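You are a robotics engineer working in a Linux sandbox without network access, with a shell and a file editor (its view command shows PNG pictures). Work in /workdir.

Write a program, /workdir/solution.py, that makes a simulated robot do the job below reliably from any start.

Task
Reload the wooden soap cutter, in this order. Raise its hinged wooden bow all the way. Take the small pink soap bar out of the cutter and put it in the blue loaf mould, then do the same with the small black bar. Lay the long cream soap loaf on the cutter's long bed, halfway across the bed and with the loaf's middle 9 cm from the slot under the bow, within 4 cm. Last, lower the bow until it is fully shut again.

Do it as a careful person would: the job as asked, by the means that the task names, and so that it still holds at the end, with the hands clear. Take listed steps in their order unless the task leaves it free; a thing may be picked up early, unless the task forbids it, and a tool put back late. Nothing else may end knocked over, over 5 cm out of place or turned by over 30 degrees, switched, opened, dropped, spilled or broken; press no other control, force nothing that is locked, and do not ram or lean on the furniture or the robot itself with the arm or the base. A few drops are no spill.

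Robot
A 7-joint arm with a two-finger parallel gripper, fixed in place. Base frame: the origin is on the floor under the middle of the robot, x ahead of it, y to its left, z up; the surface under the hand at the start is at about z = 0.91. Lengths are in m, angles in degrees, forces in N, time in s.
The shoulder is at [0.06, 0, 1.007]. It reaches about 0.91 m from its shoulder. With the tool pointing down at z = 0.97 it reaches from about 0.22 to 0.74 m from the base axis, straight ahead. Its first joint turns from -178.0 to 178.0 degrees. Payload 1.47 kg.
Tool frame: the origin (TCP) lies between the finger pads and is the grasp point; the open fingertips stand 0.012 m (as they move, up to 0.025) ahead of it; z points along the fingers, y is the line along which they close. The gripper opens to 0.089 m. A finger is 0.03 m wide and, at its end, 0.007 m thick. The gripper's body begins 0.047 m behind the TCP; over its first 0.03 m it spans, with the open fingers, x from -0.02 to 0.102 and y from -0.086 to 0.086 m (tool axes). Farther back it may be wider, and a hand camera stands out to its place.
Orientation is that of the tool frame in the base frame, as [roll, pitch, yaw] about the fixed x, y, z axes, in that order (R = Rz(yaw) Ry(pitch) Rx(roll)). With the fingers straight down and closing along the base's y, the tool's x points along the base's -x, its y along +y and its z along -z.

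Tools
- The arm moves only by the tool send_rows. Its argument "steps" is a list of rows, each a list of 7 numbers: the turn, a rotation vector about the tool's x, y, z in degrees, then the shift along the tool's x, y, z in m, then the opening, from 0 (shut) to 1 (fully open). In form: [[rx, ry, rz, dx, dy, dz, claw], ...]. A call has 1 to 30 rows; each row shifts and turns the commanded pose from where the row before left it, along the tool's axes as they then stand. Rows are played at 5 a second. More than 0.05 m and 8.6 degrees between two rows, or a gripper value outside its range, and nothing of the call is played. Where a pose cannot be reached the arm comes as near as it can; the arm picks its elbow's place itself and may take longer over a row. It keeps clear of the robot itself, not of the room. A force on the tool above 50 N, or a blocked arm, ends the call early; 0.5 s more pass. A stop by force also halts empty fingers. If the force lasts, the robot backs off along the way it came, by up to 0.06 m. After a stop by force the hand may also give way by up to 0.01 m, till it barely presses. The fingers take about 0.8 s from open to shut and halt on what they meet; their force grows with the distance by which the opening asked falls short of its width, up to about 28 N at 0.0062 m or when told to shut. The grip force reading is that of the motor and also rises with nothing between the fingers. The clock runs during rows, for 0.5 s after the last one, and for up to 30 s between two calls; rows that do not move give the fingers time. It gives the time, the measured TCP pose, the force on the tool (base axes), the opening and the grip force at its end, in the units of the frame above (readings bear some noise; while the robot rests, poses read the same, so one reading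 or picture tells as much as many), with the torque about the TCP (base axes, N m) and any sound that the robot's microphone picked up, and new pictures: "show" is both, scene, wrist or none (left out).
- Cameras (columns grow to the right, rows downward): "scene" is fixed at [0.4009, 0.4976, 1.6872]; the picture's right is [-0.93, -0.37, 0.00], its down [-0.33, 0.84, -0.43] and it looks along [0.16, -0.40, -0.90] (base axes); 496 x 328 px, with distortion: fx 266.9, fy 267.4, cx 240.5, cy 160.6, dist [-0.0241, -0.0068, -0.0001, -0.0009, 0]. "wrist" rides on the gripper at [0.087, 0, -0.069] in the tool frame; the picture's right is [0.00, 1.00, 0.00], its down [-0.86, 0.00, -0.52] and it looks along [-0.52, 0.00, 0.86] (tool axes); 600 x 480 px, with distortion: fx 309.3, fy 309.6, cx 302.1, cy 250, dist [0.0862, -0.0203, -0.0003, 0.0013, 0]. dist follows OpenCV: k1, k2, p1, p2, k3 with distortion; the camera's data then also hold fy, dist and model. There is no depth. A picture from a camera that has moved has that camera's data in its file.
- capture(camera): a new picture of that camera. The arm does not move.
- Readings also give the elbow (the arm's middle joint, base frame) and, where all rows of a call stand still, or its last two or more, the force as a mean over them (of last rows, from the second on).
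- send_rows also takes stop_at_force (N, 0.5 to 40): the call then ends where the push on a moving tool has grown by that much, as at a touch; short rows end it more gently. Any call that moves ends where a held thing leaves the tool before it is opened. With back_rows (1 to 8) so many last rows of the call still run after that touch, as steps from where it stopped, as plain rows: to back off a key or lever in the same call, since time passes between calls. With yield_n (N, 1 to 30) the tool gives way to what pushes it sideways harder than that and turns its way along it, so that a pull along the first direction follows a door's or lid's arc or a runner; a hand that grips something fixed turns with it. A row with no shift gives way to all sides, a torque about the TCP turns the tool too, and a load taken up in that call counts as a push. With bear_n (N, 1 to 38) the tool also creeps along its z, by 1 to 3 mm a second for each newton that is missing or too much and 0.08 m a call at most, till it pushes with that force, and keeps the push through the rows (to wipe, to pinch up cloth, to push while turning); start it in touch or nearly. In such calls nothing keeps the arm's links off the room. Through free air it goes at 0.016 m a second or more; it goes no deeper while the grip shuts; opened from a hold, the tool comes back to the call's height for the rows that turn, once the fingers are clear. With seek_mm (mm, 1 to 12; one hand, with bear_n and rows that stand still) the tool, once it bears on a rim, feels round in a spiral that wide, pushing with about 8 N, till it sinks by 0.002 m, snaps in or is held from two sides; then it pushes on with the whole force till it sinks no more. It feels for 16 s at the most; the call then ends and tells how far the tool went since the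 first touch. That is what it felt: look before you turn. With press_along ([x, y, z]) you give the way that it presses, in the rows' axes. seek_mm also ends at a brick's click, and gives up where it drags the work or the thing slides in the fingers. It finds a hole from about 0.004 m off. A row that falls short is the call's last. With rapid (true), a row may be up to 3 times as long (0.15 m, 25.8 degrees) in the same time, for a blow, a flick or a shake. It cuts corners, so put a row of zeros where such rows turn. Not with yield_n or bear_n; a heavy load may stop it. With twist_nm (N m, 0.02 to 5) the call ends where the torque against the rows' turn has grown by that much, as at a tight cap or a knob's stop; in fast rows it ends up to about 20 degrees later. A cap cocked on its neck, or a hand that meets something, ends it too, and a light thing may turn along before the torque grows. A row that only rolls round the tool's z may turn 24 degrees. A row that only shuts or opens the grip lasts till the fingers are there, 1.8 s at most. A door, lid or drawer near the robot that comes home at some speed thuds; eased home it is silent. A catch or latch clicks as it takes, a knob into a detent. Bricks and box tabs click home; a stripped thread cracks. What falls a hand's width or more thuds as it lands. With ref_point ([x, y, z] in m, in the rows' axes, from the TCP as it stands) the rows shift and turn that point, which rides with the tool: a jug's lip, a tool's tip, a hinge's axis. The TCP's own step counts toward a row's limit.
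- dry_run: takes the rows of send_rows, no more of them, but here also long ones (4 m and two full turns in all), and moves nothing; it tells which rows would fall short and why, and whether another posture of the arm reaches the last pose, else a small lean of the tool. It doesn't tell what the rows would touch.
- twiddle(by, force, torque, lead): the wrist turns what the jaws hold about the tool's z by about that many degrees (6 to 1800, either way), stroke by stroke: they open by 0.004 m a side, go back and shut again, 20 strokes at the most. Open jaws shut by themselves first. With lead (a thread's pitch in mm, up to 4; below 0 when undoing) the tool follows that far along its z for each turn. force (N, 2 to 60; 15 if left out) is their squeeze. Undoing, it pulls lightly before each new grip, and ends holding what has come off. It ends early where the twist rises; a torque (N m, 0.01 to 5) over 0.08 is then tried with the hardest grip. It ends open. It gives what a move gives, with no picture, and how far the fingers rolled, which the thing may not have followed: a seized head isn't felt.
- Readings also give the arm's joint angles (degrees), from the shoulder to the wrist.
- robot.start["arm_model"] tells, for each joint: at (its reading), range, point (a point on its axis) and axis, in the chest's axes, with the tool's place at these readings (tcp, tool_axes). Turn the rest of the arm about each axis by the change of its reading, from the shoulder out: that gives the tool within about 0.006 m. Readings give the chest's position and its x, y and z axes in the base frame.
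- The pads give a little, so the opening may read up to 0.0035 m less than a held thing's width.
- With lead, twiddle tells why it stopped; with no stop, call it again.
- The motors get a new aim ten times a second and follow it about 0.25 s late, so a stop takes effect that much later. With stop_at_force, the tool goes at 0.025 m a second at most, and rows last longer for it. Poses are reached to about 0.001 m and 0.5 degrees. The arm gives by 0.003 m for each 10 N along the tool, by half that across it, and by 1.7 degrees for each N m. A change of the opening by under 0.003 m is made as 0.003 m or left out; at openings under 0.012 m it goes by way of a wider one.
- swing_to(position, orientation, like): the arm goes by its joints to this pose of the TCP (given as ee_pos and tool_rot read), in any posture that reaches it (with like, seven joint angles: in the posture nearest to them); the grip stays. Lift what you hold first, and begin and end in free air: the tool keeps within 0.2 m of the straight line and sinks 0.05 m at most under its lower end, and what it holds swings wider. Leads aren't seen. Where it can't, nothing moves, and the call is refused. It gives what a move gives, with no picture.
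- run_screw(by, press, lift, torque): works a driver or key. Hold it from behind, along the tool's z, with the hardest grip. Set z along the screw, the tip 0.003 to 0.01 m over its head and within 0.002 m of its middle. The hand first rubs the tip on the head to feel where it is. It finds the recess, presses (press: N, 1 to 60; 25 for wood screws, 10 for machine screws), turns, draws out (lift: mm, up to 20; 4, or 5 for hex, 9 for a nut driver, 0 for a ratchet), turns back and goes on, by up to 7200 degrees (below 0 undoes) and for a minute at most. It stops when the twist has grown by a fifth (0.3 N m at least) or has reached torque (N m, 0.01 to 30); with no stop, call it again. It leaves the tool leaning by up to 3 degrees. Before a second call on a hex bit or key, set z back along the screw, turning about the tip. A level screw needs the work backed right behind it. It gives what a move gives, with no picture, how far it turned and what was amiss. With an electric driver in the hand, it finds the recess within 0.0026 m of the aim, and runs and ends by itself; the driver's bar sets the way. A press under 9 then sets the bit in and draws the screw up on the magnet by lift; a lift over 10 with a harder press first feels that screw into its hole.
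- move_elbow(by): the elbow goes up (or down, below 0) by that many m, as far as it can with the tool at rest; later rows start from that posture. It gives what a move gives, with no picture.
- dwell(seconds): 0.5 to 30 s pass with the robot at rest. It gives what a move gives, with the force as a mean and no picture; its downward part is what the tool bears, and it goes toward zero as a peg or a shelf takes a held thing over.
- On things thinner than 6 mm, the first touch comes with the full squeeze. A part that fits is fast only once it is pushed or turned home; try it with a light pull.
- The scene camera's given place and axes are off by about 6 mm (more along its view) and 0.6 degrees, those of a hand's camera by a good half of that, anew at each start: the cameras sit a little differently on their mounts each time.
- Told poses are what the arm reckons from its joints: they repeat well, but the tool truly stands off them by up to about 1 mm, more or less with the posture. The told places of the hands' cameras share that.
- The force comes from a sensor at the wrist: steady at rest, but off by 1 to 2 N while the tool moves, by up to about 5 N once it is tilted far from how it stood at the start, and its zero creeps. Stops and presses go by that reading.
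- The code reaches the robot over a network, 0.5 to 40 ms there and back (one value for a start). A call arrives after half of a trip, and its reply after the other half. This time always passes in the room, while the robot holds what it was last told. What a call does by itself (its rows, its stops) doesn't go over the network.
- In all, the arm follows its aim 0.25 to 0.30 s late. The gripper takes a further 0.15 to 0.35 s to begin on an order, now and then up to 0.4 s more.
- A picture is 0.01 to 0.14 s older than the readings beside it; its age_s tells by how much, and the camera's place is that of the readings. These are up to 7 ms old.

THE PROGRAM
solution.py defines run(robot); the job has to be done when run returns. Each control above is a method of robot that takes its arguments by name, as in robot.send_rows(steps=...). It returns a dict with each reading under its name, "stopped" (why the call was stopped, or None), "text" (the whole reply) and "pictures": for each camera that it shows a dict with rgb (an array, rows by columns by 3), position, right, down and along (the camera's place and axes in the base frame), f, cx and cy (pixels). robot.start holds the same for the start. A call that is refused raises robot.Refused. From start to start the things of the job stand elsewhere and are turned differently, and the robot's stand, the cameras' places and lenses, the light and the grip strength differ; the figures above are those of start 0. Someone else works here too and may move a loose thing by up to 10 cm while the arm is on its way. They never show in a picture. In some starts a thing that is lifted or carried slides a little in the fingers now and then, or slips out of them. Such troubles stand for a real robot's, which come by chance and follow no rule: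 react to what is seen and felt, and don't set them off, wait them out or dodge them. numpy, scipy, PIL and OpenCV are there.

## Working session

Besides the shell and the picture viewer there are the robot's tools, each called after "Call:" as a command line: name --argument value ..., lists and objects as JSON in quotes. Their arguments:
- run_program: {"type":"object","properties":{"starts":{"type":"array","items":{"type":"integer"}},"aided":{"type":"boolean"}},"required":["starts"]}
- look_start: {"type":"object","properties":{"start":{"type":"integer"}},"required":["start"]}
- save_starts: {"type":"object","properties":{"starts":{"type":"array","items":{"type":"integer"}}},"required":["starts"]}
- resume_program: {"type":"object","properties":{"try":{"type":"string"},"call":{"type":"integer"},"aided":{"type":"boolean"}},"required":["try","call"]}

Start 0 reads:
t: 0.0
ee_pos: [0.3011, 0.2512, 1.2444]
tool_rot: [179.9, 0.0, 179.9]
wrist_force: [0.0, 0.0, 0.0]
ft_torque: [0.0, 0.0, 0.0]
grip_width: 0.0889
grip_force: 0.1
joint angles: [45.4, -15.0, 0.6, 85.5, 0.2, 109.5, -133.9]
elbow: [0.0422, -0.0178, 1.3041]
chest position: [0.0003, -0.0001, 1.0069]
chest axes: [[1.0, -0.0004, 0.0], [0.0004, 1.0, 0.0], [0.0, 0.0, 1.0]]
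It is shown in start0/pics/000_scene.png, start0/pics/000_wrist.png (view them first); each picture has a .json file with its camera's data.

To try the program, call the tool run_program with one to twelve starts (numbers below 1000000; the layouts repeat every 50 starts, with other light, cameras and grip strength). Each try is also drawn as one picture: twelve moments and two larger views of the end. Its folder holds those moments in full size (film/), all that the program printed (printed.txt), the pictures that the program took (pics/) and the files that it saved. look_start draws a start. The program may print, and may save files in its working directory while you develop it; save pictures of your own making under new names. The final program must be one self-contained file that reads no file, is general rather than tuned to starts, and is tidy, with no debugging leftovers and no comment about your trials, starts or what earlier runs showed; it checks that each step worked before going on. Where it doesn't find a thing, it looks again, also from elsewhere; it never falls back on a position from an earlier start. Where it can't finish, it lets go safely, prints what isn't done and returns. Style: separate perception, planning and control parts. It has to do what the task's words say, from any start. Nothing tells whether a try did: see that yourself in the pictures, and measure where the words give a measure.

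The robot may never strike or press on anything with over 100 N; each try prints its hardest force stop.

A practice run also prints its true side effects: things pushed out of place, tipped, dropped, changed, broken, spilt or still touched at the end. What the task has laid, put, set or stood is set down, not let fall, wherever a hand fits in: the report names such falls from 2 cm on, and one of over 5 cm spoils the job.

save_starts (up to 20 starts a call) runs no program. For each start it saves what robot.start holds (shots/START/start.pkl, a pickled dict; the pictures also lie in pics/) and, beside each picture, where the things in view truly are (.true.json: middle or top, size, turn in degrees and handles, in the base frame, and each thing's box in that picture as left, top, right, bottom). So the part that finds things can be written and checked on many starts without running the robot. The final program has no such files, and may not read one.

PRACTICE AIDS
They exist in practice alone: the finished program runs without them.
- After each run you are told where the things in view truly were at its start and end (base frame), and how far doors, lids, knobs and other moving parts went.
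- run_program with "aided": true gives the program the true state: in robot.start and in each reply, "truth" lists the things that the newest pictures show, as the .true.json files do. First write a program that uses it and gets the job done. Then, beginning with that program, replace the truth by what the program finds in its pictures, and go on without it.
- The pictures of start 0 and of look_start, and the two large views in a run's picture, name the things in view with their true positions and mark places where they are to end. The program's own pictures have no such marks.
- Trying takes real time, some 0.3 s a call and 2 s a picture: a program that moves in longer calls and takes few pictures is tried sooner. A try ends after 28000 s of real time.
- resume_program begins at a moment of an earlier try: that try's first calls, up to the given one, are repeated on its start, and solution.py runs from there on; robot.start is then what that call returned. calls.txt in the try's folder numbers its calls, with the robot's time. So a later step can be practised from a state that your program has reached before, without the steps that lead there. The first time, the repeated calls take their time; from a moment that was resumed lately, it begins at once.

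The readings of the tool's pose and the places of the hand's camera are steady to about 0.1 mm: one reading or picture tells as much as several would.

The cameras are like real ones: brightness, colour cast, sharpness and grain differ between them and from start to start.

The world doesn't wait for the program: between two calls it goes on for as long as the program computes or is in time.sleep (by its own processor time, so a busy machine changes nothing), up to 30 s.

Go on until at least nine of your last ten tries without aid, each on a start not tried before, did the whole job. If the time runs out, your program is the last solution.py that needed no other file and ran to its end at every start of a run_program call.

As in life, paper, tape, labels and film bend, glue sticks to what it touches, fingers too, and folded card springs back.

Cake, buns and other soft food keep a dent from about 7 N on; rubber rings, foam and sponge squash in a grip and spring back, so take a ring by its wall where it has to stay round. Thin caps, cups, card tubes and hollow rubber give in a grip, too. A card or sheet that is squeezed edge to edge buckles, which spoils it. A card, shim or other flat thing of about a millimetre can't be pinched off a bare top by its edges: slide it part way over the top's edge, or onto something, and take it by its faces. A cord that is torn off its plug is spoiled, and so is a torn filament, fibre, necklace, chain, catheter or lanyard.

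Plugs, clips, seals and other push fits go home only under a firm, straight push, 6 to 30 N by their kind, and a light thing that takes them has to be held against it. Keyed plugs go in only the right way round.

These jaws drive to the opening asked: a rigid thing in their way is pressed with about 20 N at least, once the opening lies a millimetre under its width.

```bash
cd /workdir; ls -laR . | head -50; cat start0/pics/*.json; nproc; python3 -V; python3 -c "import cv2, numpy, scipy; print(cv2.__version__, numpy.__version__, scipy.__version__)"
```

```text
.:
total 16
drwxr-xr-x  4 agent agent 4096 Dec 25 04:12 .
drwxr-xr-x 22 root  root  4096 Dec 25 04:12 ..
drwxr-xr-x  2 agent agent 4096 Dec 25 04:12 pics
drwxr-xr-x  3 agent agent 4096 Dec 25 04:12 start0

./pics:
total 8
drwxr-xr-x 2 agent agent 4096 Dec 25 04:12 .
drwxr-xr-x 4 agent agent 4096 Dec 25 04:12 ..

./start0:
total 12
drwxr-xr-x 3 agent agent 4096 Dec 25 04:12 .
drwxr-xr-x 4 agent agent 4096 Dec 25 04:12 ..
drwxr-xr-x 2 agent agent 4096 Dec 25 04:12 pics

./start0/pics:
total 592
drwxr-xr-x 2 agent agent   4096 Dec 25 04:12 .
drwxr-xr-x 3 agent agent   4096 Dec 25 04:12 ..
-rw-r--r-- 1 agent agent    279 Jan  1  1970 000_scene.json
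-rw-r--r-- 1 agent agent 241485 Jan  1  1970 000_scene.png
-rw-r--r-- 1 agent agent    275 Jan  1  1970 000_wrist.json
-rw-r--r-- 1 agent agent 347683 Jan  1  1970 000_wrist.png
{"position": [0.4009, 0.4976, 1.6872], "right": [-0.9294, -0.3692, 0.0], "down": [-0.3332, 0.8388, -0.4306], "along": [0.159, -0.4002, -0.9025], "f": 266.9, "cx": 240.5, "cy": 160.6, "fy": 267.4, "dist": [-0.0241, -0.0068, -0.0001, -0.0009, 0], "model": "radial", "age_s": 0.056}{"position": [0.2149, 0.2513, 1.3139], "right": [0.0012, 1.0, 0.0002], "down": [0.8553, -0.0012, 0.5181], "along": [0.5181, -0.0004, -0.8553], "f": 309.3, "cx": 302.1, "cy": 250.0, "fy": 309.6, "dist": [0.0862, -0.0203, -0.0003, 0.0013, 0], "model": "radial", "age_s": 0.052}2
Python 3.13.15
4.12.0 2.3.5 1.16.1
```

View /workdir/start0/pics/000_scene.png

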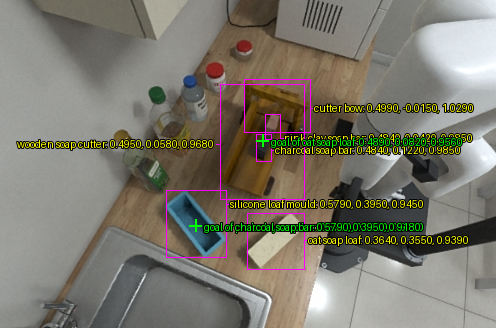

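View /workdir/start0/pics/000_wrist.png

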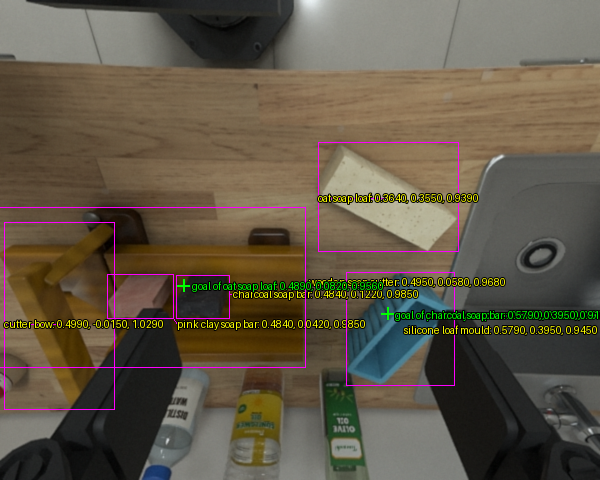

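Call:
save_starts --starts '[0,1,2,3,4,5,6,7,8,9,10,11,12,13,14,15,16,17,18,19]'

```text
shots/0: start.pkl, pics/000_scene.true.json, pics/000_wrist.true.json
shots/1: start.pkl, pics/000_scene.true.json, pics/000_wrist.true.json
shots/2: start.pkl, pics/000_scene.true.json, pics/000_wrist.true.json
shots/3: start.pkl, pics/000_scene.true.json, pics/000_wrist.true.json
shots/4: start.pkl, pics/000_scene.true.json, pics/000_wrist.true.json
shots/5: start.pkl, pics/000_scene.true.json, pics/000_wrist.true.json
shots/6: start.pkl, pics/000_scene.true.json, pics/000_wrist.true.json
shots/7: start.pkl, pics/000_scene.true.json, pics/000_wrist.true.json
shots/8: start.pkl, pics/000_scene.true.json, pics/000_wrist.true.json
shots/9: start.pkl, pics/000_scene.true.json, pics/000_wrist.true.json
shots/10: start.pkl, pics/000_scene.true.json, pics/000_wrist.true.json
shots/11: start.pkl, pics/000_scene.true.json, pics/000_wrist.true.json
shots/12: start.pkl, pics/000_scene.true.json, pics/000_wrist.true.json
shots/13: start.pkl, pics/000_scene.true.json, pics/000_wrist.true.json
shots/14: start.pkl, pics/000_scene.true.json, pics/000_wrist.true.json
shots/15: start.pkl, pics/000_scene.true.json, pics/000_wrist.true.json
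shots/16: start.pkl, pics/000_scene.true.json, pics/000_wrist.true.json
shots/17: start.pkl, pics/000_scene.true.json, pics/000_wrist.true.json
shots/18: start.pkl, pics/000_scene.true.json, pics/000_wrist.true.json
shots/19: start.pkl, pics/000_scene.true.json, pics/000_wrist.true.json
```

Call:
look_start --start 1

```text
t: 0.0
ee_pos: [0.3157, 0.0511, 1.2739]
tool_rot: [179.9, 0.0, -179.7]
wrist_force: [0.0, 0.0, 0.0]
ft_torque: [0.0, 0.0, 0.0]
grip_width: 0.0888
grip_force: 0.0
joint angles: [75.8, -35.8, -29.3, 87.2, -19.9, 123.3, -140.2]
elbow: [0.0521, -0.136, 1.2711]
chest position: [0.0001, -0.0, 1.0069]
chest axes: [[1.0, 0.0, 0.0], [0.0, 1.0, 0.0], [0.0, 0.0, 1.0]]
pictures: runs/002_start1/pics/000_scene.png, runs/002_start1/pics/000_wrist.png
```

```bash
cd /workdir; ls -R shots/0 runs; cat shots/0/pics/000_scene.true.json; echo; cat shots/0/pics/000_wrist.true.json; python3 -c "
import pickle
d=pickle.load(open('shots/0/start.pkl','rb'))
for k,v in d.items():
    if k=='pictures':
        for c,p in v.items():
            print(c,{a:(b if a!='rgb' else b.shape) for a,b in p.items()})
    else: print(k,repr(v))
"
```

```text
runs:
002_start1

runs/002_start1:
pics

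runs/002_start1/pics:
000_scene.json
000_scene.png
000_wrist.json
000_wrist.png

shots/0:
pics
start.pkl

shots/0/pics:
000_scene.json
000_scene.png
000_scene.true.json
000_wrist.json
000_wrist.png
000_wrist.true.json
{"time_s": 0.0, "things": [{"name": "cutter bow", "centre": [0.499, -0.015, 1.029], "handles": [[0.43, -0.021, 1.05]], "moves": "turns", "axis": [0.0, 1.0, 0.0], "pivot": [0.584, -0.011, 0.95], "now": -0.0, "shut_open": [0.0, 68.0], "box": [244, 79, 310, 132]}, {"name": "pink clay soap bar", "centre": [0.484, 0.042, 0.985], "size": [0.025, 0.052, 0.058], "yaw": 180.0, "tilt": 0, "foot_top_z": [0.956, 1.014], "box": [265, 114, 280, 139]}, {"name": "silicone loaf mould", "centre": [0.579, 0.395, 0.945], "size": [0.18, 0.072, 0.07], "yaw": -27.0, "tilt": 0, "foot_top_z": [0.91, 0.98], "box": [166, 190, 226, 257]}, {"name": "charcoal soap bar", "centre": [0.484, 0.122, 0.985], "size": [0.025, 0.052, 0.058], "yaw": 180.0, "tilt": 0, "foot_top_z": [0.956, 1.014], "box": [256, 134, 271, 161]}, {"name": "oat soap loaf", "centre": [0.364, 0.355, 0.939], "size": [0.158, 0.052, 0.058], "yaw": -118.0, "tilt": 0, "foot_top_z": [0.91, 0.968], "box": [247, 213, 304, 269]}, {"name": "soap cutter bed", "top": [0.484, 0.042, 0.956], "size": [0.18, 0.072], "yaw": -90.0}, {"name": "wooden soap cutter", "centre": [0.495, 0.058, 0.968], "size": [0.393, 0.211, 0.116], "yaw": -90.0, "tilt": 0, "foot_top_z": [0.91, 1.026], "box": [220, 84, 304, 199]}]}
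{"time_s": 0.0, "things": [{"name": "cutter bow", "centre": [0.499, -0.015, 1.029], "handles": [[0.43, -0.021, 1.05]], "moves": "turns", "axis": [0.0, 1.0, 0.0], "pivot": [0.584, -0.011, 0.95], "now": -0.0, "shut_open": [0.0, 68.0], "box": [4, 222, 114, 409]}, {"name": "pink clay soap bar", "centre": [0.484, 0.042, 0.985], "size": [0.025, 0.052, 0.058], "yaw": 180.0, "tilt": 0, "foot_top_z": [0.956, 1.014], "box": [107, 274, 173, 318]}, {"name": "silicone loaf mould", "centre": [0.579, 0.395, 0.945], "size": [0.18, 0.072, 0.07], "yaw": -27.0, "tilt": 0, "foot_top_z": [0.91, 0.98], "box": [346, 272, 454, 385]}, {"name": "charcoal soap bar", "centre": [0.484, 0.122, 0.985], "size": [0.025, 0.052, 0.058], "yaw": 180.0, "tilt": 0, "foot_top_z": [0.956, 1.014], "box": [176, 275, 229, 318]}, {"name": "oat soap loaf", "centre": [0.364, 0.355, 0.939], "size": [0.158, 0.052, 0.058], "yaw": -118.0, "tilt": 0, "foot_top_z": [0.91, 0.968], "box": [318, 142, 458, 251]}, {"name": "soap cutter bed", "top": [0.484, 0.042, 0.956], "size": [0.18, 0.072], "yaw": -90.0}, {"name": "wooden soap cutter", "centre": [0.495, 0.058, 0.968], "size": [0.393, 0.211, 0.116], "yaw": -90.0, "tilt": 0, "foot_top_z": [0.91, 1.026], "box": [-2, 207, 305, 367]}]}stopped None
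text 't: 0.0\nee_pos: [0.3011, 0.2512, 1.2444]\ntool_rot: [179.9, 0.0, 179.9]\nwrist_force: [0.0, 0.0, 0.0]\nft_torque: [0.0, 0.0, 0.0]\ngrip_width: 0.0889\ngrip_force: 0.1\njoint angles: [45.4, -15.0, 0.6, 85.5, 0.2, 109.5, -133.9]\nelbow: [0.0422, -0.0178, 1.3041]\nchest position: [0.0003, -0.0001, 1.0069]\nchest axes: [[1.0, -0.0004, 0.0], [0.0004, 1.0, 0.0], [0.0, 0.0, 1.0]]'
t 0.0
ee_pos [0.3011, 0.2512, 1.2444]
tool_rot [179.9, 0.0, 179.9]
wrist_force [0.0, 0.0, 0.0]
ft_torque [0.0, 0.0, 0.0]
grip_width 0.0889
grip_force 0.1
joint angles [45.4, -15.0, 0.6, 85.5, 0.2, 109.5, -133.9]
elbow [0.0422, -0.0178, 1.3041]
chest position [0.0003, -0.0001, 1.0069]
chest axes [[1.0, -0.0004, 0.0], [0.0004, 1.0, 0.0], [0.0, 0.0, 1.0]]
scene {'position': array([0.4009, 0.4976, 1.6872]), 'right': array([-0.9294, -0.3692,  0.    ]), 'down': array([-0.3332,  0.8388, -0.4306]), 'along': array([ 0.159 , -0.4002, -0.9025]), 'f': 266.9, 'cx': 240.5, 'cy': 160.6, 'fy': 267.4, 'dist': array([-0.0241, -0.0068, -0.0001, -0.0009,  0.    ]), 'model': 'radial', 'age_s': 0.056, 'rgb': (328, 496, 3)}
wrist {'position': array([0.2149, 0.2513, 1.3139]), 'right': array([1.2e-03, 1.0e+00, 2.0e-04]), 'down': array([ 0.8553, -0.0012,  0.5181]), 'along': array([ 5.181e-01, -4.000e-04, -8.553e-01]), 'f': 309.3, 'cx': 302.1, 'cy': 250.0, 'fy': 309.6, 'dist': array([ 0.0862, -0.0203, -0.0003,  0.0013,  0.    ]), 'model': 'radial', 'age_s': 0.052, 'rgb': (480, 600, 3)}
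arm_model {'at': [45.42, -15.03, 0.57, 85.51, 0.21, 109.45, -133.91], 'range': [[-175.0, 175.0], [-116.0, 118.0], [-175.0, 175.0], [-3.0, 181.0], [-175.0, 175.0], [-95.0, 178.0], [-175.0, 175.0]], 'point': [[0.06, 0.0, 0.0], [0.06, 0.0, 0.0], [0.0067, -0.0541, 0.283], [0.0419, -0.0176, 0.2966], [0.2479, 0.1961, 0.4841], [0.2479, 0.1961, 0.4841], [0.3007, 0.251, 0.3872]], 'axis': [[0.0, 0.0, 1.0], [-0.7123, 0.7019, 0.0], [-0.182, -0.1847, 0.9658], [-0.7189, 0.6951, -0.0026], [0.6545, 0.6782, 0.3342], [-0.7198, 0.6942, 0.0008], [0.0002, 0.0014, -1.0]], 'slides': [False, False, False, False, False, False, False], 'tcp': [0.3007, 0.2512, 0.2374], 'tool_axes': [[-1.0, 0.001, -0.0002], [0.001, 1.0, 0.0014], [0.0002, 0.0014, -1.0]]}
```

Call:
save_starts --starts '[20,21,22,23,24,25,26,27,28,29,30,31,32,33,34,35,36,37,38,39]'

```text
shots/20: start.pkl, pics/000_scene.true.json, pics/000_wrist.true.json
shots/21: start.pkl, pics/000_scene.true.json, pics/000_wrist.true.json
shots/22: start.pkl, pics/000_scene.true.json, pics/000_wrist.true.json
shots/23: start.pkl, pics/000_scene.true.json, pics/000_wrist.true.json
shots/24: start.pkl, pics/000_scene.true.json, pics/000_wrist.true.json
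shots/25: start.pkl, pics/000_scene.true.json, pics/000_wrist.true.json
shots/26: start.pkl, pics/000_scene.true.json, pics/000_wrist.true.json
shots/27: start.pkl, pics/000_scene.true.json, pics/000_wrist.true.json
shots/28: start.pkl, pics/000_scene.true.json, pics/000_wrist.true.json
shots/29: start.pkl, pics/000_scene.true.json, pics/000_wrist.true.json
shots/30: start.pkl, pics/000_scene.true.json, pics/000_wrist.true.json
shots/31: start.pkl, pics/000_scene.true.json, pics/000_wrist.true.json
shots/32: start.pkl, pics/000_scene.true.json, pics/000_wrist.true.json
shots/33: start.pkl, pics/000_scene.true.json, pics/000_wrist.true.json
shots/34: start.pkl, pics/000_scene.true.json, pics/000_wrist.true.json
shots/35: start.pkl, pics/000_scene.true.json, pics/000_wrist.true.json
shots/36: start.pkl, pics/000_scene.true.json, pics/000_wrist.true.json
shots/37: start.pkl, pics/000_scene.true.json, pics/000_wrist.true.json
shots/38: start.pkl, pics/000_scene.true.json, pics/000_wrist.true.json
shots/39: start.pkl, pics/000_scene.true.json, pics/000_wrist.true.json
```

```bash
cd /workdir; mkdir -p dev view; cat > dev/common.py <<'E'
import pickle, json, numpy as np, cv2
def load(s):
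    d=pickle.load(open(f'/workdir/shots/{s}/start.pkl','rb'))
    T={}
    for c in ('wrist','scene'):
        for t in json.load(open(f'/workdir/shots/{s}/pics/000_{c}.true.json'))['things']:
            T[t['name']]=t
    return d,T
E
cd dev; python3 -c "
from common import *
for s in range(40):
    d,T=load(s)
    print(s,'ee',d['ee_pos'],d['tool_rot'],'cam',d['pictures']['scene']['position'], d['pictures']['scene']['rgb'].shape)
    for n,t in T.items():
        print('    ',n,{k:v for k,v in t.items() if k not in('name','box','moves','tilt')})
" > ../view/all.txt; head -64 ../view/all.txt; grep -v '^[0-9]' ../view/all.txt | sed 's/{.*//' | sort | uniq -c
```

```text
0 ee [0.3011, 0.2512, 1.2444] [179.9, 0.0, 179.9] cam [0.4009 0.4976 1.6872] (328, 496, 3)
     cutter bow {'centre': [0.499, -0.015, 1.029], 'handles': [[0.43, -0.021, 1.05]], 'axis': [0.0, 1.0, 0.0], 'pivot': [0.584, -0.011, 0.95], 'now': -0.0, 'shut_open': [0.0, 68.0]}
     pink clay soap bar {'centre': [0.484, 0.042, 0.985], 'size': [0.025, 0.052, 0.058], 'yaw': 180.0, 'foot_top_z': [0.956, 1.014]}
     silicone loaf mould {'centre': [0.579, 0.395, 0.945], 'size': [0.18, 0.072, 0.07], 'yaw': -27.0, 'foot_top_z': [0.91, 0.98]}
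     charcoal soap bar {'centre': [0.484, 0.122, 0.985], 'size': [0.025, 0.052, 0.058], 'yaw': 180.0, 'foot_top_z': [0.956, 1.014]}
     oat soap loaf {'centre': [0.364, 0.355, 0.939], 'size': [0.158, 0.052, 0.058], 'yaw': -118.0, 'foot_top_z': [0.91, 0.968]}
     soap cutter bed {'top': [0.484, 0.042, 0.956], 'size': [0.18, 0.072], 'yaw': -90.0}
     wooden soap cutter {'centre': [0.495, 0.058, 0.968], 'size': [0.393, 0.211, 0.116], 'yaw': -90.0, 'foot_top_z': [0.91, 1.026]}
1 ee [0.3157, 0.0511, 1.2739] [179.9, 0.0, -179.7] cam [0.0533 0.6472 1.5285] (328, 496, 3)
     cutter bow {'centre': [0.565, -0.009, 1.029], 'handles': [[0.496, -0.016, 1.05]], 'axis': [0.0, 1.0, 0.0], 'pivot': [0.65, -0.006, 0.95], 'now': -0.0, 'shut_open': [0.0, 68.0]}
     pink clay soap bar {'centre': [0.55, 0.047, 0.985], 'size': [0.025, 0.052, 0.058], 'yaw': 180.0, 'foot_top_z': [0.956, 1.014]}
     silicone loaf mould {'centre': [0.502, 0.433, 0.945], 'size': [0.18, 0.072, 0.07], 'yaw': -80.0, 'foot_top_z': [0.91, 0.98]}
     charcoal soap bar {'centre': [0.55, 0.127, 0.985], 'size': [0.025, 0.052, 0.058], 'yaw': 180.0, 'foot_top_z': [0.956, 1.014]}
     oat soap loaf {'centre': [0.3, 0.474, 0.939], 'size': [0.158, 0.052, 0.058], 'yaw': -34.0, 'foot_top_z': [0.91, 0.968]}
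     soap cutter bed {'top': [0.55, 0.047, 0.956], 'size': [0.18, 0.072], 'yaw': -90.0}
     wooden soap cutter {'centre': [0.561, 0.063, 0.968], 'size': [0.393, 0.211, 0.116], 'yaw': -90.0, 'foot_top_z': [0.91, 1.026]}
     wing nut {'centre': [0.569, -0.095, 0.964], 'handles': [[0.569, -0.095, 0.97]], 'axis': [0.0, 0.0, 1.0], 'pivot': [0.569, -0.095, 0.956], 'now': 0.0, 'shut_open': [0.0, 360.0]}
2 ee [0.0648, 0.3138, 1.3048] [180.0, 0.0, -180.0] cam [0.2214 0.6475 1.6874] (328, 496, 3)
     cutter bow {'centre': [0.401, 0.317, 1.029], 'handles': [[0.357, 0.264, 1.05]], 'axis': [-0.71, 0.71, 0.0], 'pivot': [0.459, 0.38, 0.95], 'now': -0.0, 'shut_open': [0.0, 68.0]}
     pink clay soap bar {'centre': [0.351, 0.347, 0.985], 'size': [0.025, 0.052, 0.058], 'yaw': -135.0, 'foot_top_z': [0.956, 1.014]}
     silicone loaf mould {'centre': [0.091, 0.674, 0.947], 'size': [0.18, 0.072, 0.07], 'yaw': -42.0, 'foot_top_z': [0.91, 0.983]}
     charcoal soap bar {'centre': [0.294, 0.403, 0.985], 'size': [0.025, 0.052, 0.058], 'yaw': -135.0, 'foot_top_z': [0.956, 1.014]}
     oat soap loaf {'centre': [0.027, 0.481, 0.939], 'size': [0.158, 0.052, 0.058], 'yaw': -128.0, 'foot_top_z': [0.91, 0.968]}
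     soap cutter bed {'top': [0.351, 0.347, 0.956], 'size': [0.18, 0.072], 'yaw': -45.0}
3 ee [0.3623, -0.1481, 1.2442] [-180.0, 0.1, 180.0] cam [0.2232 0.6471 1.5285] (328, 496, 3)
     cutter bow {'centre': [0.499, 0.056, 1.029], 'handles': [[0.43, 0.05, 1.05]], 'axis': [0.0, 1.0, 0.0], 'pivot': [0.584, 0.06, 0.95], 'now': -0.0, 'shut_open': [0.0, 68.0]}
     pink clay soap bar {'centre': [0.484, 0.113, 0.985], 'size': [0.025, 0.052, 0.058], 'yaw': 180.0, 'foot_top_z': [0.956, 1.014]}
     silicone loaf mould {'centre': [0.602, 0.455, 0.947], 'size': [0.18, 0.072, 0.07], 'yaw': 73.0, 'foot_top_z': [0.91, 0.983]}
     charcoal soap bar {'centre': [0.484, 0.193, 0.985], 'size': [0.025, 0.052, 0.058], 'yaw': 180.0, 'foot_top_z': [0.956, 1.014]}
     oat soap loaf {'centre': [0.325, 0.451, 0.941], 'size': [0.158, 0.052, 0.058], 'yaw': 78.0, 'foot_top_z': [0.91, 0.971]}
     soap cutter bed {'top': [0.484, 0.113, 0.956], 'size': [0.18, 0.072], 'yaw': -90.0}
     wing nut {'centre': [0.503, -0.029, 0.964], 'handles': [[0.503, -0.029, 0.97]], 'axis': [0.0, 0.0, 1.0], 'pivot': [0.503, -0.029, 0.956], 'now': 0.0, 'shut_open': [0.0, 360.0]}
     microwave door {'centre': [0.278, -0.534, 1.051], 'handles': [[0.226, -0.679, 1.051]], 'axis': [0.0, 0.0, -1.0], 'pivot': [0.264, -0.362, 1.045], 'now': 0.0, 'shut_open': [0.0, 100.0]}
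     wooden soap cutter {'centre': [0.495, 0.129, 0.968], 'size': [0.393, 0.211, 0.116], 'yaw': -90.0, 'foot_top_z': [0.91, 1.026]}
     dial {'centre': [0.7, -0.204, 0.958], 'axis': [0.0, 0.0, -1.0], 'pivot': [0.7, -0.204, 0.949], 'now': 0.0, 'shut_open': [0.0, 355.0]}
4 ee [0.244, 0.3062, 1.2443] [-180.0, 0.0, 179.9] cam [0.3997 0.4984 1.6869] (328, 496, 3)
     cutter bow {'centre': [0.549, 0.119, 1.029], 'handles': [[0.48, 0.113, 1.05]], 'axis': [0.0, 1.0, 0.0], 'pivot': [0.634, 0.123, 0.95], 'now': -0.0, 'shut_open': [0.0, 68.0]}
     pink clay soap bar {'centre': [0.534, 0.176, 0.985], 'size': [0.025, 0.052, 0.058], 'yaw': 180.0, 'foot_top_z': [0.956, 1.014]}
     silicone loaf mould {'centre': [0.561, 0.486, 0.945], 'size': [0.18, 0.072, 0.07], 'yaw': -171.0, 'foot_top_z': [0.91, 0.98]}
     charcoal soap bar {'centre': [0.534, 0.256, 0.985], 'size': [0.025, 0.052, 0.058], 'yaw': 180.0, 'foot_top_z': [0.956, 1.014]}
     oat soap loaf {'centre': [0.338, 0.43, 0.939], 'size': [0.158, 0.052, 0.058], 'yaw': -138.0, 'foot_top_z': [0.91, 0.968]}
     soap cutter bed {'top': [0.534, 0.176, 0.956], 'size': [0.18, 0.072], 'yaw': -90.0}
     wooden soap cutter {'centre': [0.545, 0.192, 0.968], 'size': [0.393, 0.211, 0.116], 'yaw': -90.0, 'foot_top_z': [0.91, 1.026]}
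5 ee [0.3182, 0.2283, 1.2911] [-179.9, -0.1, -180.0] cam [0.0521 0.6487 1.6872] (328, 496, 3)
     cutter bow {'centre': [0.335, 0.441, 1.029], 'handles': [[0.291, 0.388, 1.05]], 'axis': [-0.71, 0.71, 0.0], 'pivot': [0.393, 0.504, 0.95], 'now': -0.0, 'shut_open': [0.0, 68.0]}
     pink clay soap bar {'centre': [0.285, 0.47, 0.985], 'size': [0.025, 0.052, 0.058], 'yaw': -135.0, 'foot_top_z': [0.956, 1.014]}
     silicone loaf mould {'centre': [0.115, 0.794, 0.945], 'size': [0.18, 0.072, 0.07], 'yaw': -51.0, 'foot_top_z': [0.91, 0.98]}
     charcoal soap bar {'centre': [0.228, 0.527, 0.985], 'size': [0.025, 0.052, 0.058], 'yaw': -135.0, 'foot_top_z': [0.956, 1.014]}
     oat soap loaf {'centre': [0.026, 0.688, 0.939], 'size': [0.158, 0.052, 0.058], 'yaw': 109.0, 'foot_top_z': [0.91, 0.968]}
     soap cutter bed {'top': [0.285, 0.47, 0.956], 'size': [0.18, 0.072], 'yaw': -45.0}
     wing nut {'centre': [0.399, 0.383, 0.964], 'handles': [[0.399, 0.383, 0.97]], 'axis': [0.0, 0.0, 1.0], 'pivot': [0.399, 0.383, 0.956], 'now': 0.0, 'shut_open': [0.0, 360.0]}
     wooden soap cutter {'centre': [0.281, 0.489, 0.968], 'size': [0.393, 0.211, 0.116], 'yaw': -45.0, 'foot_top_z': [0.91, 1.026]}
6 ee [0.2297, 0.2225, 1.2902] [-180.0, 0.0, 180.0] cam [0.4021 0.4978 1.6875] (328, 496, 3)
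     cutter bow {'centre': [0.549, 0.096, 1.029], 'handles': [[0.48, 0.09, 1.05]], 'axis': [0.0, 1.0, 0.0], 'pivot': [0.634, 0.1, 0.95], 'now': -0.0, 'shut_open': [0.0, 68.0]}
     pink clay soap bar {'centre': [0.534, 0.153, 0.985], 'size': [0.025, 0.052, 0.058], 'yaw': 180.0, 'foot_top_z': [0.956, 1.014]}
     silicone loaf mould {'centre': [0.631, 0.466, 0.945], 'size': [0.18, 0.072, 0.07], 'yaw': -162.0, 'foot_top_z': [0.91, 0.98]}
     charcoal soap bar {'centre': [0.534, 0.233, 0.985], 'size': [0.025, 0.052, 0.058], 'yaw': 180.0, 'foot_top_z': [0.956, 1.014]}
     oat soap loaf {'centre': [0.351, 0.451, 0.939], 'size': [0.158, 0.052, 0.058], 'yaw': -125.0, 'foot_top_z': [0.91, 0.968]}
     soap cutter bed {'top': [0.534, 0.153, 0.956], 'size': [0.18, 0.072], 'yaw': -90.0}
7 ee [0.3311, -0.2104, 1.2688] [-179.9, 0.1, -179.9] cam [0.0523 0.4968 1.6882] (328, 496, 3)
     cutter bow {'centre': [0.531, -0.009, 1.029], 'handles': [[0.462, -0.016, 1.05]], 'axis': [0.0, 1.0, 0.0], 'pivot': [0.616, -0.006, 0.95], 'now': -0.0, 'shut_open': [0.0, 68.0]}
     pink clay soap bar {'centre': [0.516, 0.047, 0.985], 'size': [0.025, 0.052, 0.058], 'yaw': 180.0, 'foot_top_z': [0.956, 1.014]}
     silicone loaf mould {'centre': [0.574, 0.395, 0.945], 'size': [0.18, 0.072, 0.07], 'yaw': 82.0, 'foot_top_z': [0.91, 0.98]}
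     charcoal soap bar {'centre': [0.516, 0.127, 0.985], 'size': [0.025, 0.052, 0.058], 'yaw': 180.0, 'foot_top_z': [0.956, 1.014]}
     40      charcoal soap bar 
     40      cutter bow 
      2      dial 
      1      distilled water bottle cap 
      3      lid 
      6      microwave door 
     40      oat soap loaf 
     40      pink clay soap bar 
     40      silicone loaf mould 
     39      soap cutter bed 
     19      wing nut 
     20      wooden soap cutter 
```

```bash
cd /workdir/dev; python3 -c "
from common import *
for b in range(0,40,12):
    ims=[]
    for s in range(b,b+12):
        if s>=40: ims.append(np.zeros((328,496,3),np.uint8)); continue
        d,T=load(s)
        im=d['pictures']['scene']['rgb'][:,:,::-1].copy()
        im=cv2.resize(im,(496,328))
        cv2.putText(im,str(s),(5,20),0,0.7,(0,0,255),2)
        ims.append(im)
    cv2.imwrite(f'../view/scenes{b}.png',np.vstack([np.hstack(ims[i:i+3]) for i in range(0,12,3)]))
"
```

```text
(no output)
```

View /workdir/view/scenes0.png

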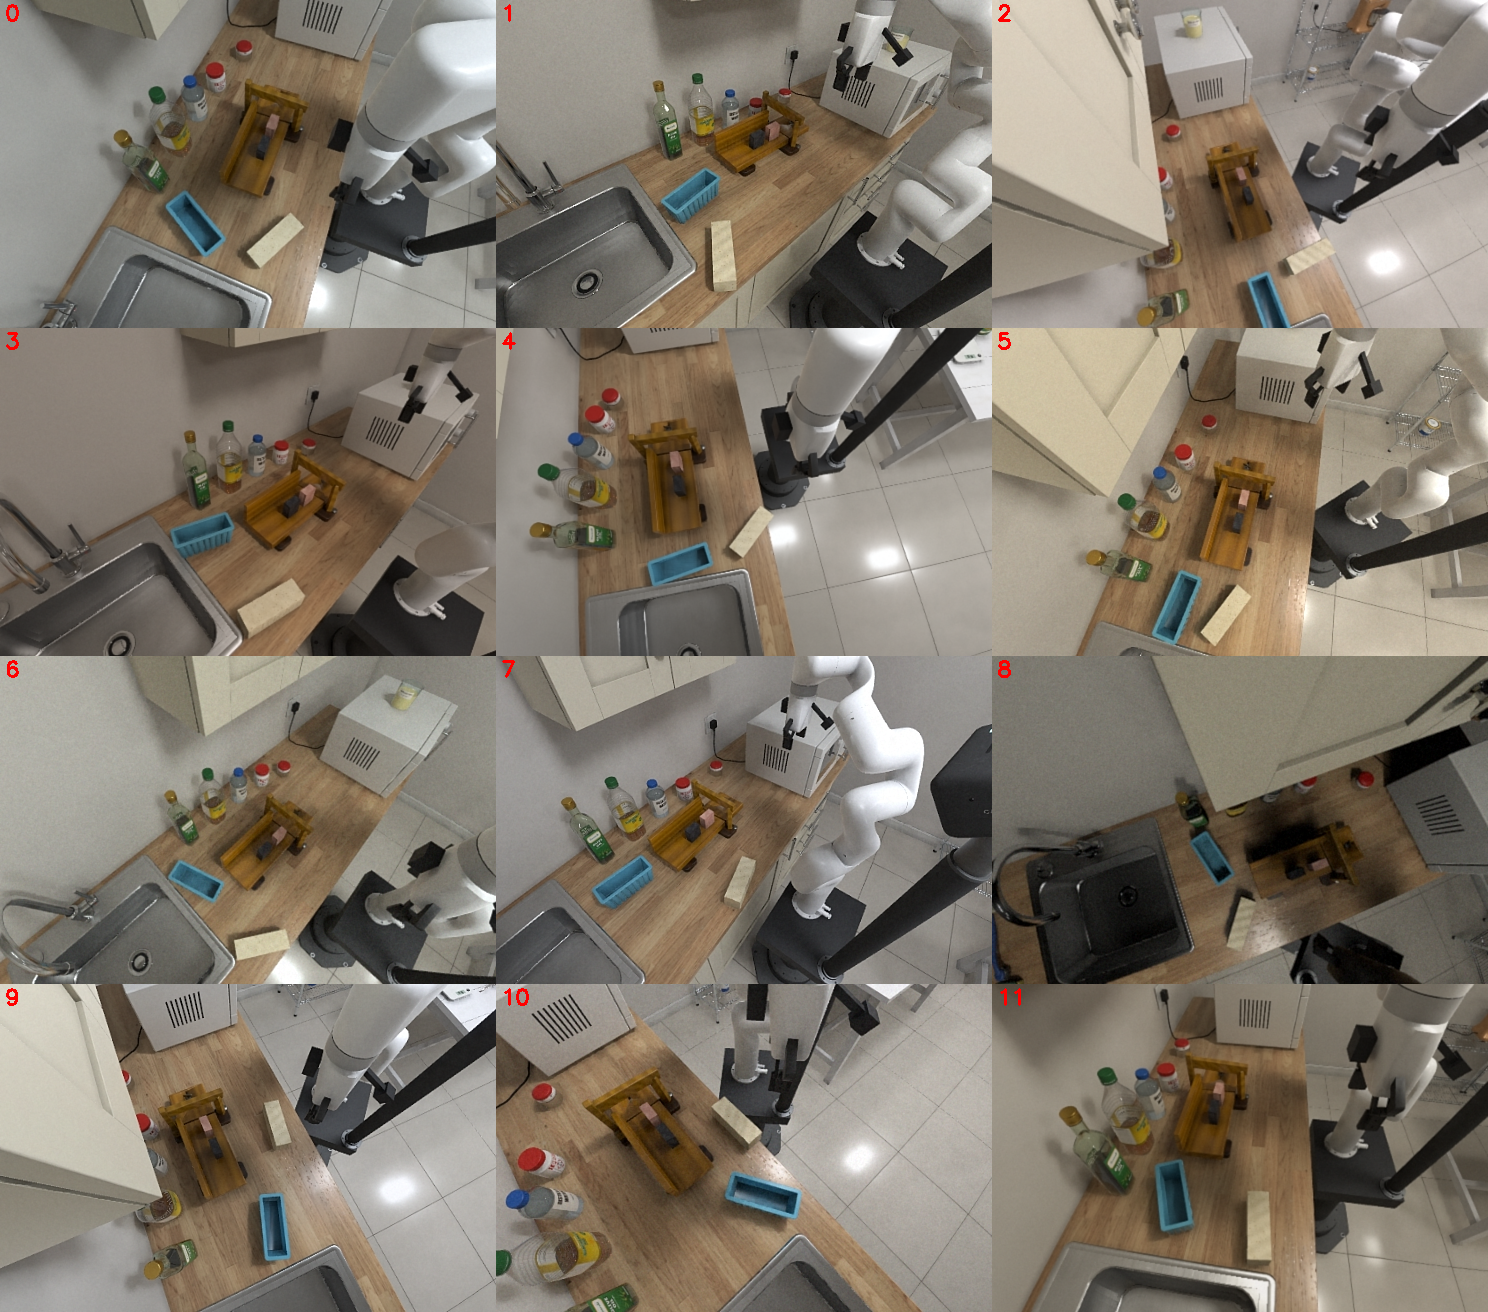

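```bash
cd /workdir/dev; python3 -c "
from common import *
np.set_printoptions(precision=3,suppress=True,linewidth=200)
for s in range(40):
    d,T=load(s)
    p=T['pink clay soap bar'];b=T['cutter bow'];m=T['silicone loaf mould'];l=T['oat soap loaf'];c=T['charcoal soap bar']
    a=np.radians(p['yaw']+180); R=np.array([[np.cos(a),-np.sin(a)],[np.sin(a),np.cos(a)]])
    o=np.array(b['pivot'][:2])
    f=lambda q:(np.array(q[:2])-o)@R
    print(s,'piv',o,'yaw',(p['yaw']+360)%360-180,'pink',f(p['centre']),'blk',f(c['centre']),'h',f(b['handles'][0]),'M',np.array(m['centre']),f(m['centre']),m['yaw'],'L',np.array(l['centre']),f(l['centre']),l['yaw'],l['size'][0],m['size'][0],p['size'][0],'ee',np.array(d['ee_pos']))
"
python3 -c "
from common import *
for b in range(0,40,12):
    ims=[]
    for s in range(b,b+12):
        if s>=40: ims.append(np.zeros((320,400,3),np.uint8)); continue
        d,T=load(s)
        im=d['pictures']['wrist']['rgb'][:,:,::-1].copy()
        im=cv2.resize(im,(400,320),interpolation=cv2.INTER_AREA)
        cv2.putText(im,str(s),(5,20),0,0.7,(0,0,255),2)
        ims.append(im)
    cv2.imwrite(f'../view/wrists{b}.png',np.vstack([np.hstack(ims[i:i+4]) for i in range(0,12,4)]))
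"
```

```text
0 piv [ 0.584 -0.011] yaw 0.0 pink [-0.1    0.053] blk [-0.1    0.133] h [-0.154 -0.01 ] M [0.579 0.395 0.945] [-0.005  0.406] -27.0 L [0.364 0.355 0.939] [-0.22   0.366] -118.0 0.158 0.18 0.025 ee [0.301 0.251 1.244]
1 piv [ 0.65  -0.006] yaw 0.0 pink [-0.1    0.053] blk [-0.1    0.133] h [-0.154 -0.01 ] M [0.502 0.433 0.945] [-0.148  0.439] -80.0 L [0.3   0.474 0.939] [-0.35  0.48] -34.0 0.158 0.18 0.025 ee [0.316 0.051 1.274]
2 piv [0.459 0.38 ] yaw 45.0 pink [-0.1    0.053] blk [-0.1    0.133] h [-0.154 -0.01 ] M [0.091 0.674 0.947] [-0.052  0.468] -42.0 L [0.027 0.481 0.939] [-0.234  0.377] -128.0 0.158 0.18 0.025 ee [0.065 0.314 1.305]
3 piv [0.584 0.06 ] yaw 0.0 pink [-0.1    0.053] blk [-0.1    0.133] h [-0.154 -0.01 ] M [0.602 0.455 0.947] [0.018 0.395] 73.0 L [0.325 0.451 0.941] [-0.259  0.391] 78.0 0.158 0.18 0.025 ee [ 0.362 -0.148  1.244]
4 piv [0.634 0.123] yaw 0.0 pink [-0.1    0.053] blk [-0.1    0.133] h [-0.154 -0.01 ] M [0.561 0.486 0.945] [-0.073  0.363] -171.0 L [0.338 0.43  0.939] [-0.296  0.307] -138.0 0.158 0.18 0.025 ee [0.244 0.306 1.244]
5 piv [0.393 0.504] yaw 45.0 pink [-0.1    0.052] blk [-0.1    0.133] h [-0.154 -0.01 ] M [0.115 0.794 0.945] [0.008 0.402] -51.0 L [0.026 0.688 0.939] [-0.129  0.39 ] 109.0 0.158 0.18 0.025 ee [0.318 0.228 1.291]
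6 piv [0.634 0.1  ] yaw 0.0 pink [-0.1    0.053] blk [-0.1    0.133] h [-0.154 -0.01 ] M [0.631 0.466 0.945] [-0.003  0.366] -162.0 L [0.351 0.451 0.939] [-0.283  0.351] -125.0 0.158 0.18 0.025 ee [0.23  0.223 1.29 ]
7 piv [ 0.616 -0.006] yaw 0.0 pink [-0.1    0.053] blk [-0.1    0.133] h [-0.154 -0.01 ] M [0.574 0.395 0.945] [-0.042  0.401] 82.0 L [0.273 0.166 0.939] [-0.343  0.172] 105.0 0.158 0.18 0.025 ee [ 0.331 -0.21   1.269]
8 piv [0.429 0.421] yaw 45.0 pink [-0.1    0.053] blk [-0.1    0.133] h [-0.154 -0.01 ] M [0.194 0.717 0.945] [0.043 0.375] -121.0 L [0.043 0.538 0.939] [-0.19   0.356] 6.0 0.158 0.18 0.025 ee [0.145 0.377 1.244]
9 piv [0.533 0.454] yaw 45.0 pink [-0.1    0.053] blk [-0.1    0.133] h [-0.154 -0.01 ] M [0.124 0.627 0.945] [-0.167  0.412] -64.0 L [0.218 0.315 0.939] [-0.321  0.124] -56.0 0.158 0.18 0.025 ee [0.152 0.361 1.244]
10 piv [0.414 0.406] yaw 45.0 pink [-0.1    0.053] blk [-0.1    0.132] h [-0.154 -0.01 ] M [-0.01   0.563  0.945] [-0.189  0.411] -12.0 L [0.073 0.356 0.939] [-0.276  0.206] 137.0 0.158 0.18 0.025 ee [-0.     0.391  1.244]
11 piv [ 0.633 -0.006] yaw 0.0 pink [-0.1    0.053] blk [-0.1    0.133] h [-0.154 -0.01 ] M [0.585 0.399 0.945] [-0.048  0.405] -67.0 L [0.371 0.44  0.939] [-0.262  0.446] -84.0 0.158 0.18 0.025 ee [0.231 0.316 1.244]
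12 piv [0.424 0.473] yaw 45.0 pink [-0.1    0.054] blk [-0.1    0.133] h [-0.154 -0.01 ] M [0.144 0.721 0.945] [-0.023  0.373] 30.0 L [0.04  0.459 0.939] [-0.281  0.262] -39.0 0.158 0.18 0.025 ee [0.084 0.383 1.244]
13 piv [ 0.684 -0.018] yaw 0.0 pink [-0.1    0.053] blk [-0.1    0.133] h [-0.154 -0.01 ] M [0.737 0.352 0.945] [0.053 0.37 ] -89.0 L [0.377 0.434 0.941] [-0.307  0.452] -113.0 0.158 0.18 0.025 ee [0.205 0.308 1.244]
14 piv [0.562 0.044] yaw 0.0 pink [-0.1    0.053] blk [-0.1    0.133] h [-0.154 -0.01 ] M [0.396 0.529 0.947] [-0.166  0.485] -154.0 L [0.308 0.35  0.939] [-0.254  0.306] -90.0 0.158 0.18 0.025 ee [0.389 0.048 1.265]
15 piv [ 0.526 -0.01 ] yaw 0.0 pink [-0.099  0.054] blk [-0.1    0.135] h [-0.154 -0.013] M [0.467 0.37  0.945] [-0.059  0.38 ] -33.0 L [0.272 0.3   0.939] [-0.254  0.31 ] -90.0 0.158 0.18 0.025 ee [0.205 0.246 1.282]
16 piv [0.438 0.359] yaw 45.0 pink [-0.1    0.053] blk [-0.099  0.133] h [-0.153 -0.011] M [0.209 0.651 0.945] [0.045 0.368] 8.0 L [0.09  0.502 0.939] [-0.145  0.347] -145.0 0.158 0.18 0.025 ee [-0.032  0.39   1.244]
17 piv [0.584 0.093] yaw 0.0 pink [-0.1    0.053] blk [-0.1    0.133] h [-0.154 -0.01 ] M [0.585 0.445 0.945] [0.001 0.352] 177.0 L [0.302 0.324 0.939] [-0.282  0.231] 70.0 0.158 0.18 0.025 ee [ 0.366 -0.139  1.244]
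18 piv [0.594 0.044] yaw 0.0 pink [-0.1    0.053] blk [-0.1    0.133] h [-0.154 -0.01 ] M [0.698 0.472 0.945] [0.104 0.428] 87.0 L [0.336 0.432 0.939] [-0.258  0.388] -40.0 0.158 0.18 0.025 ee [ 0.381 -0.089  1.244]
19 piv [0.634 0.077] yaw 0.0 pink [-0.1    0.053] blk [-0.1    0.133] h [-0.154 -0.01 ] M [0.542 0.429 0.947] [-0.092  0.352] -157.0 L [0.335 0.364 0.939] [-0.299  0.287] -91.0 0.158 0.18 0.025 ee [0.366 0.108 1.244]
20 piv [0.368 0.528] yaw 45.0 pink [-0.1    0.053] blk [-0.099  0.133] h [-0.154 -0.01 ] M [0.107 0.773 0.945] [-0.011  0.358] 52.0 L [0.07  0.428 0.939] [-0.281  0.14 ] 89.0 0.158 0.18 0.025 ee [0.361 0.151 1.244]
21 piv [ 0.678 -0.006] yaw 0.0 pink [-0.1    0.053] blk [-0.1    0.133] h [-0.154 -0.01 ] M [0.49  0.45  0.945] [-0.188  0.456] 45.0 L [0.37  0.103 0.939] [-0.308  0.109] 119.0 0.158 0.18 0.025 ee [0.32  0.022 1.315]
22 piv [0.634 0.077] yaw 0.0 pink [-0.1    0.053] blk [-0.1    0.133] h [-0.154 -0.01 ] M [0.584 0.507 0.947] [-0.05  0.43] -71.0 L [0.36  0.518 0.941] [-0.274  0.441] 53.0 0.158 0.18 0.025 ee [0.308 0.089 1.269]
23 piv [0.634 0.041] yaw 0.0 pink [-0.1    0.053] blk [-0.1    0.133] h [-0.154 -0.01 ] M [0.479 0.433 0.945] [-0.155  0.392] 120.0 L [0.329 0.502 0.939] [-0.305  0.461] -83.0 0.158 0.18 0.025 ee [0.304 0.246 1.244]
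24 piv [ 0.739 -0.056] yaw 0.0 pink [-0.1    0.053] blk [-0.1    0.133] h [-0.154 -0.01 ] M [0.694 0.389 0.945] [-0.045  0.445] -73.0 L [0.38  0.326 0.939] [-0.359  0.382] -73.0 0.158 0.18 0.025 ee [0.315 0.233 1.243]
25 piv [0.454 0.446] yaw 45.0 pink [-0.1    0.052] blk [-0.1    0.133] h [-0.154 -0.01 ] M [0.193 0.85  0.947] [0.101 0.47 ] -51.0 L [0.071 0.537 0.939] [-0.206  0.335] -124.0 0.158 0.18 0.025 ee [-0.058  0.387  1.244]
26 piv [0.508 0.389] yaw 45.0 pink [-0.1    0.054] blk [-0.1    0.133] h [-0.154 -0.01 ] M [0.155 0.672 0.945] [-0.049  0.45 ] -121.0 L [0.01  0.479 0.939] [-0.288  0.416] -47.0 0.158 0.18 0.025 ee [0.307 0.091 1.312]
27 piv [0.508 0.459] yaw 45.0 pink [-0.1    0.053] blk [-0.1    0.132] h [-0.153 -0.011] M [-0.004  0.576  0.945] [-0.279  0.445] 27.0 L [0.104 0.443 0.939] [-0.297  0.274] -80.0 0.158 0.18 0.025 ee [0.139 0.288 1.276]
28 piv [0.53  0.451] yaw 45.0 pink [-0.1    0.053] blk [-0.1    0.134] h [-0.154 -0.01 ] M [0.225 0.64  0.945] [-0.082  0.349] -134.0 L [0.187 0.291 0.939] [-0.356  0.129] -114.0 0.158 0.18 0.025 ee [0.101 0.378 1.244]
29 piv [0.543 0.424] yaw 45.0 pink [-0.1    0.053] blk [-0.1    0.134] h [-0.154 -0.01 ] M [0.201 0.671 0.945] [-0.067  0.416] -73.0 L [0.039 0.578 0.939] [-0.247  0.465] 9.0 0.158 0.18 0.025 ee [0.379 0.098 1.245]
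30 piv [0.684 0.085] yaw 0.0 pink [-0.1    0.053] blk [-0.1    0.133] h [-0.154 -0.01 ] M [0.686 0.431 0.945] [0.002 0.346] -12.0 L [0.355 0.427 0.939] [-0.329  0.342] 90.0 0.158 0.18 0.025 ee [0.298 0.255 1.289]
31 piv [0.386 0.511] yaw 45.0 pink [-0.1    0.052] blk [-0.1    0.133] h [-0.154 -0.01 ] M [0.129 0.765 0.945] [-0.002  0.361] 17.0 L [0.078 0.397 0.939] [-0.298  0.137] 94.0 0.158 0.18 0.025 ee [0.169 0.273 1.27 ]
32 piv [0.411 0.485] yaw 45.0 pink [-0.1    0.053] blk [-0.1    0.132] h [-0.153 -0.011] M [0.157 0.796 0.947] [0.04 0.4 ] 44.0 L [0.064 0.41  0.939] [-0.298  0.192] 85.0 0.158 0.18 0.025 ee [-0.038  0.39   1.244]
33 piv [0.413 0.554] yaw 45.0 pink [-0.1    0.053] blk [-0.1    0.134] h [-0.154 -0.01 ] M [0.194 0.849 0.945] [0.054 0.363] 44.0 L [0.049 0.675 0.939] [-0.172  0.343] -154.0 0.158 0.18 0.025 ee [0.13  0.334 1.244]
34 piv [ 0.529 -0.007] yaw 0.0 pink [-0.101  0.053] blk [-0.101  0.133] h [-0.154 -0.013] M [0.499 0.385 0.945] [-0.03   0.392] 17.0 L [0.302 0.355 0.939] [-0.227  0.362] 87.0 0.158 0.18 0.025 ee [0.183 0.263 1.312]
35 piv [0.498 0.47 ] yaw 45.0 pink [-0.1    0.052] blk [-0.1    0.133] h [-0.154 -0.01 ] M [0.197 0.801 0.945] [0.021 0.447] -147.0 L [0.133 0.413 0.939] [-0.298  0.218] -131.0 0.158 0.18 0.025 ee [0.243 0.352 1.244]
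36 piv [0.634 0.077] yaw 0.0 pink [-0.1    0.053] blk [-0.1    0.133] h [-0.154 -0.01 ] M [0.589 0.473 0.947] [-0.045  0.396] -34.0 L [0.35  0.397 0.939] [-0.284  0.32 ] 65.0 0.158 0.18 0.025 ee [0.205 0.317 1.244]
37 piv [ 0.53  -0.007] yaw 1.0 pink [-0.1    0.055] blk [-0.1    0.134] h [-0.154 -0.009] M [0.638 0.418 0.945] [0.115 0.423] 111.0 L [0.319 0.345 0.939] [-0.205  0.356] 139.0 0.158 0.18 0.025 ee [0.347 0.181 1.245]
38 piv [0.375 0.438] yaw 45.0 pink [-0.1    0.052] blk [-0.1    0.132] h [-0.153 -0.011] M [0.144 0.746 0.945] [0.054 0.381] 78.0 L [0.052 0.399 0.939] [-0.256  0.201] -55.0 0.158 0.18 0.025 ee [0.132 0.292 1.285]
39 piv [0.455 0.518] yaw 45.0 pink [-0.1    0.052] blk [-0.1    0.132] h [-0.154 -0.01 ] M [0.143 0.824 0.945] [-0.004  0.437] 110.0 L [0.088 0.617 0.939] [-0.19  0.33] 30.0 0.158 0.18 0.025 ee [0.327 0.216 1.276]
```

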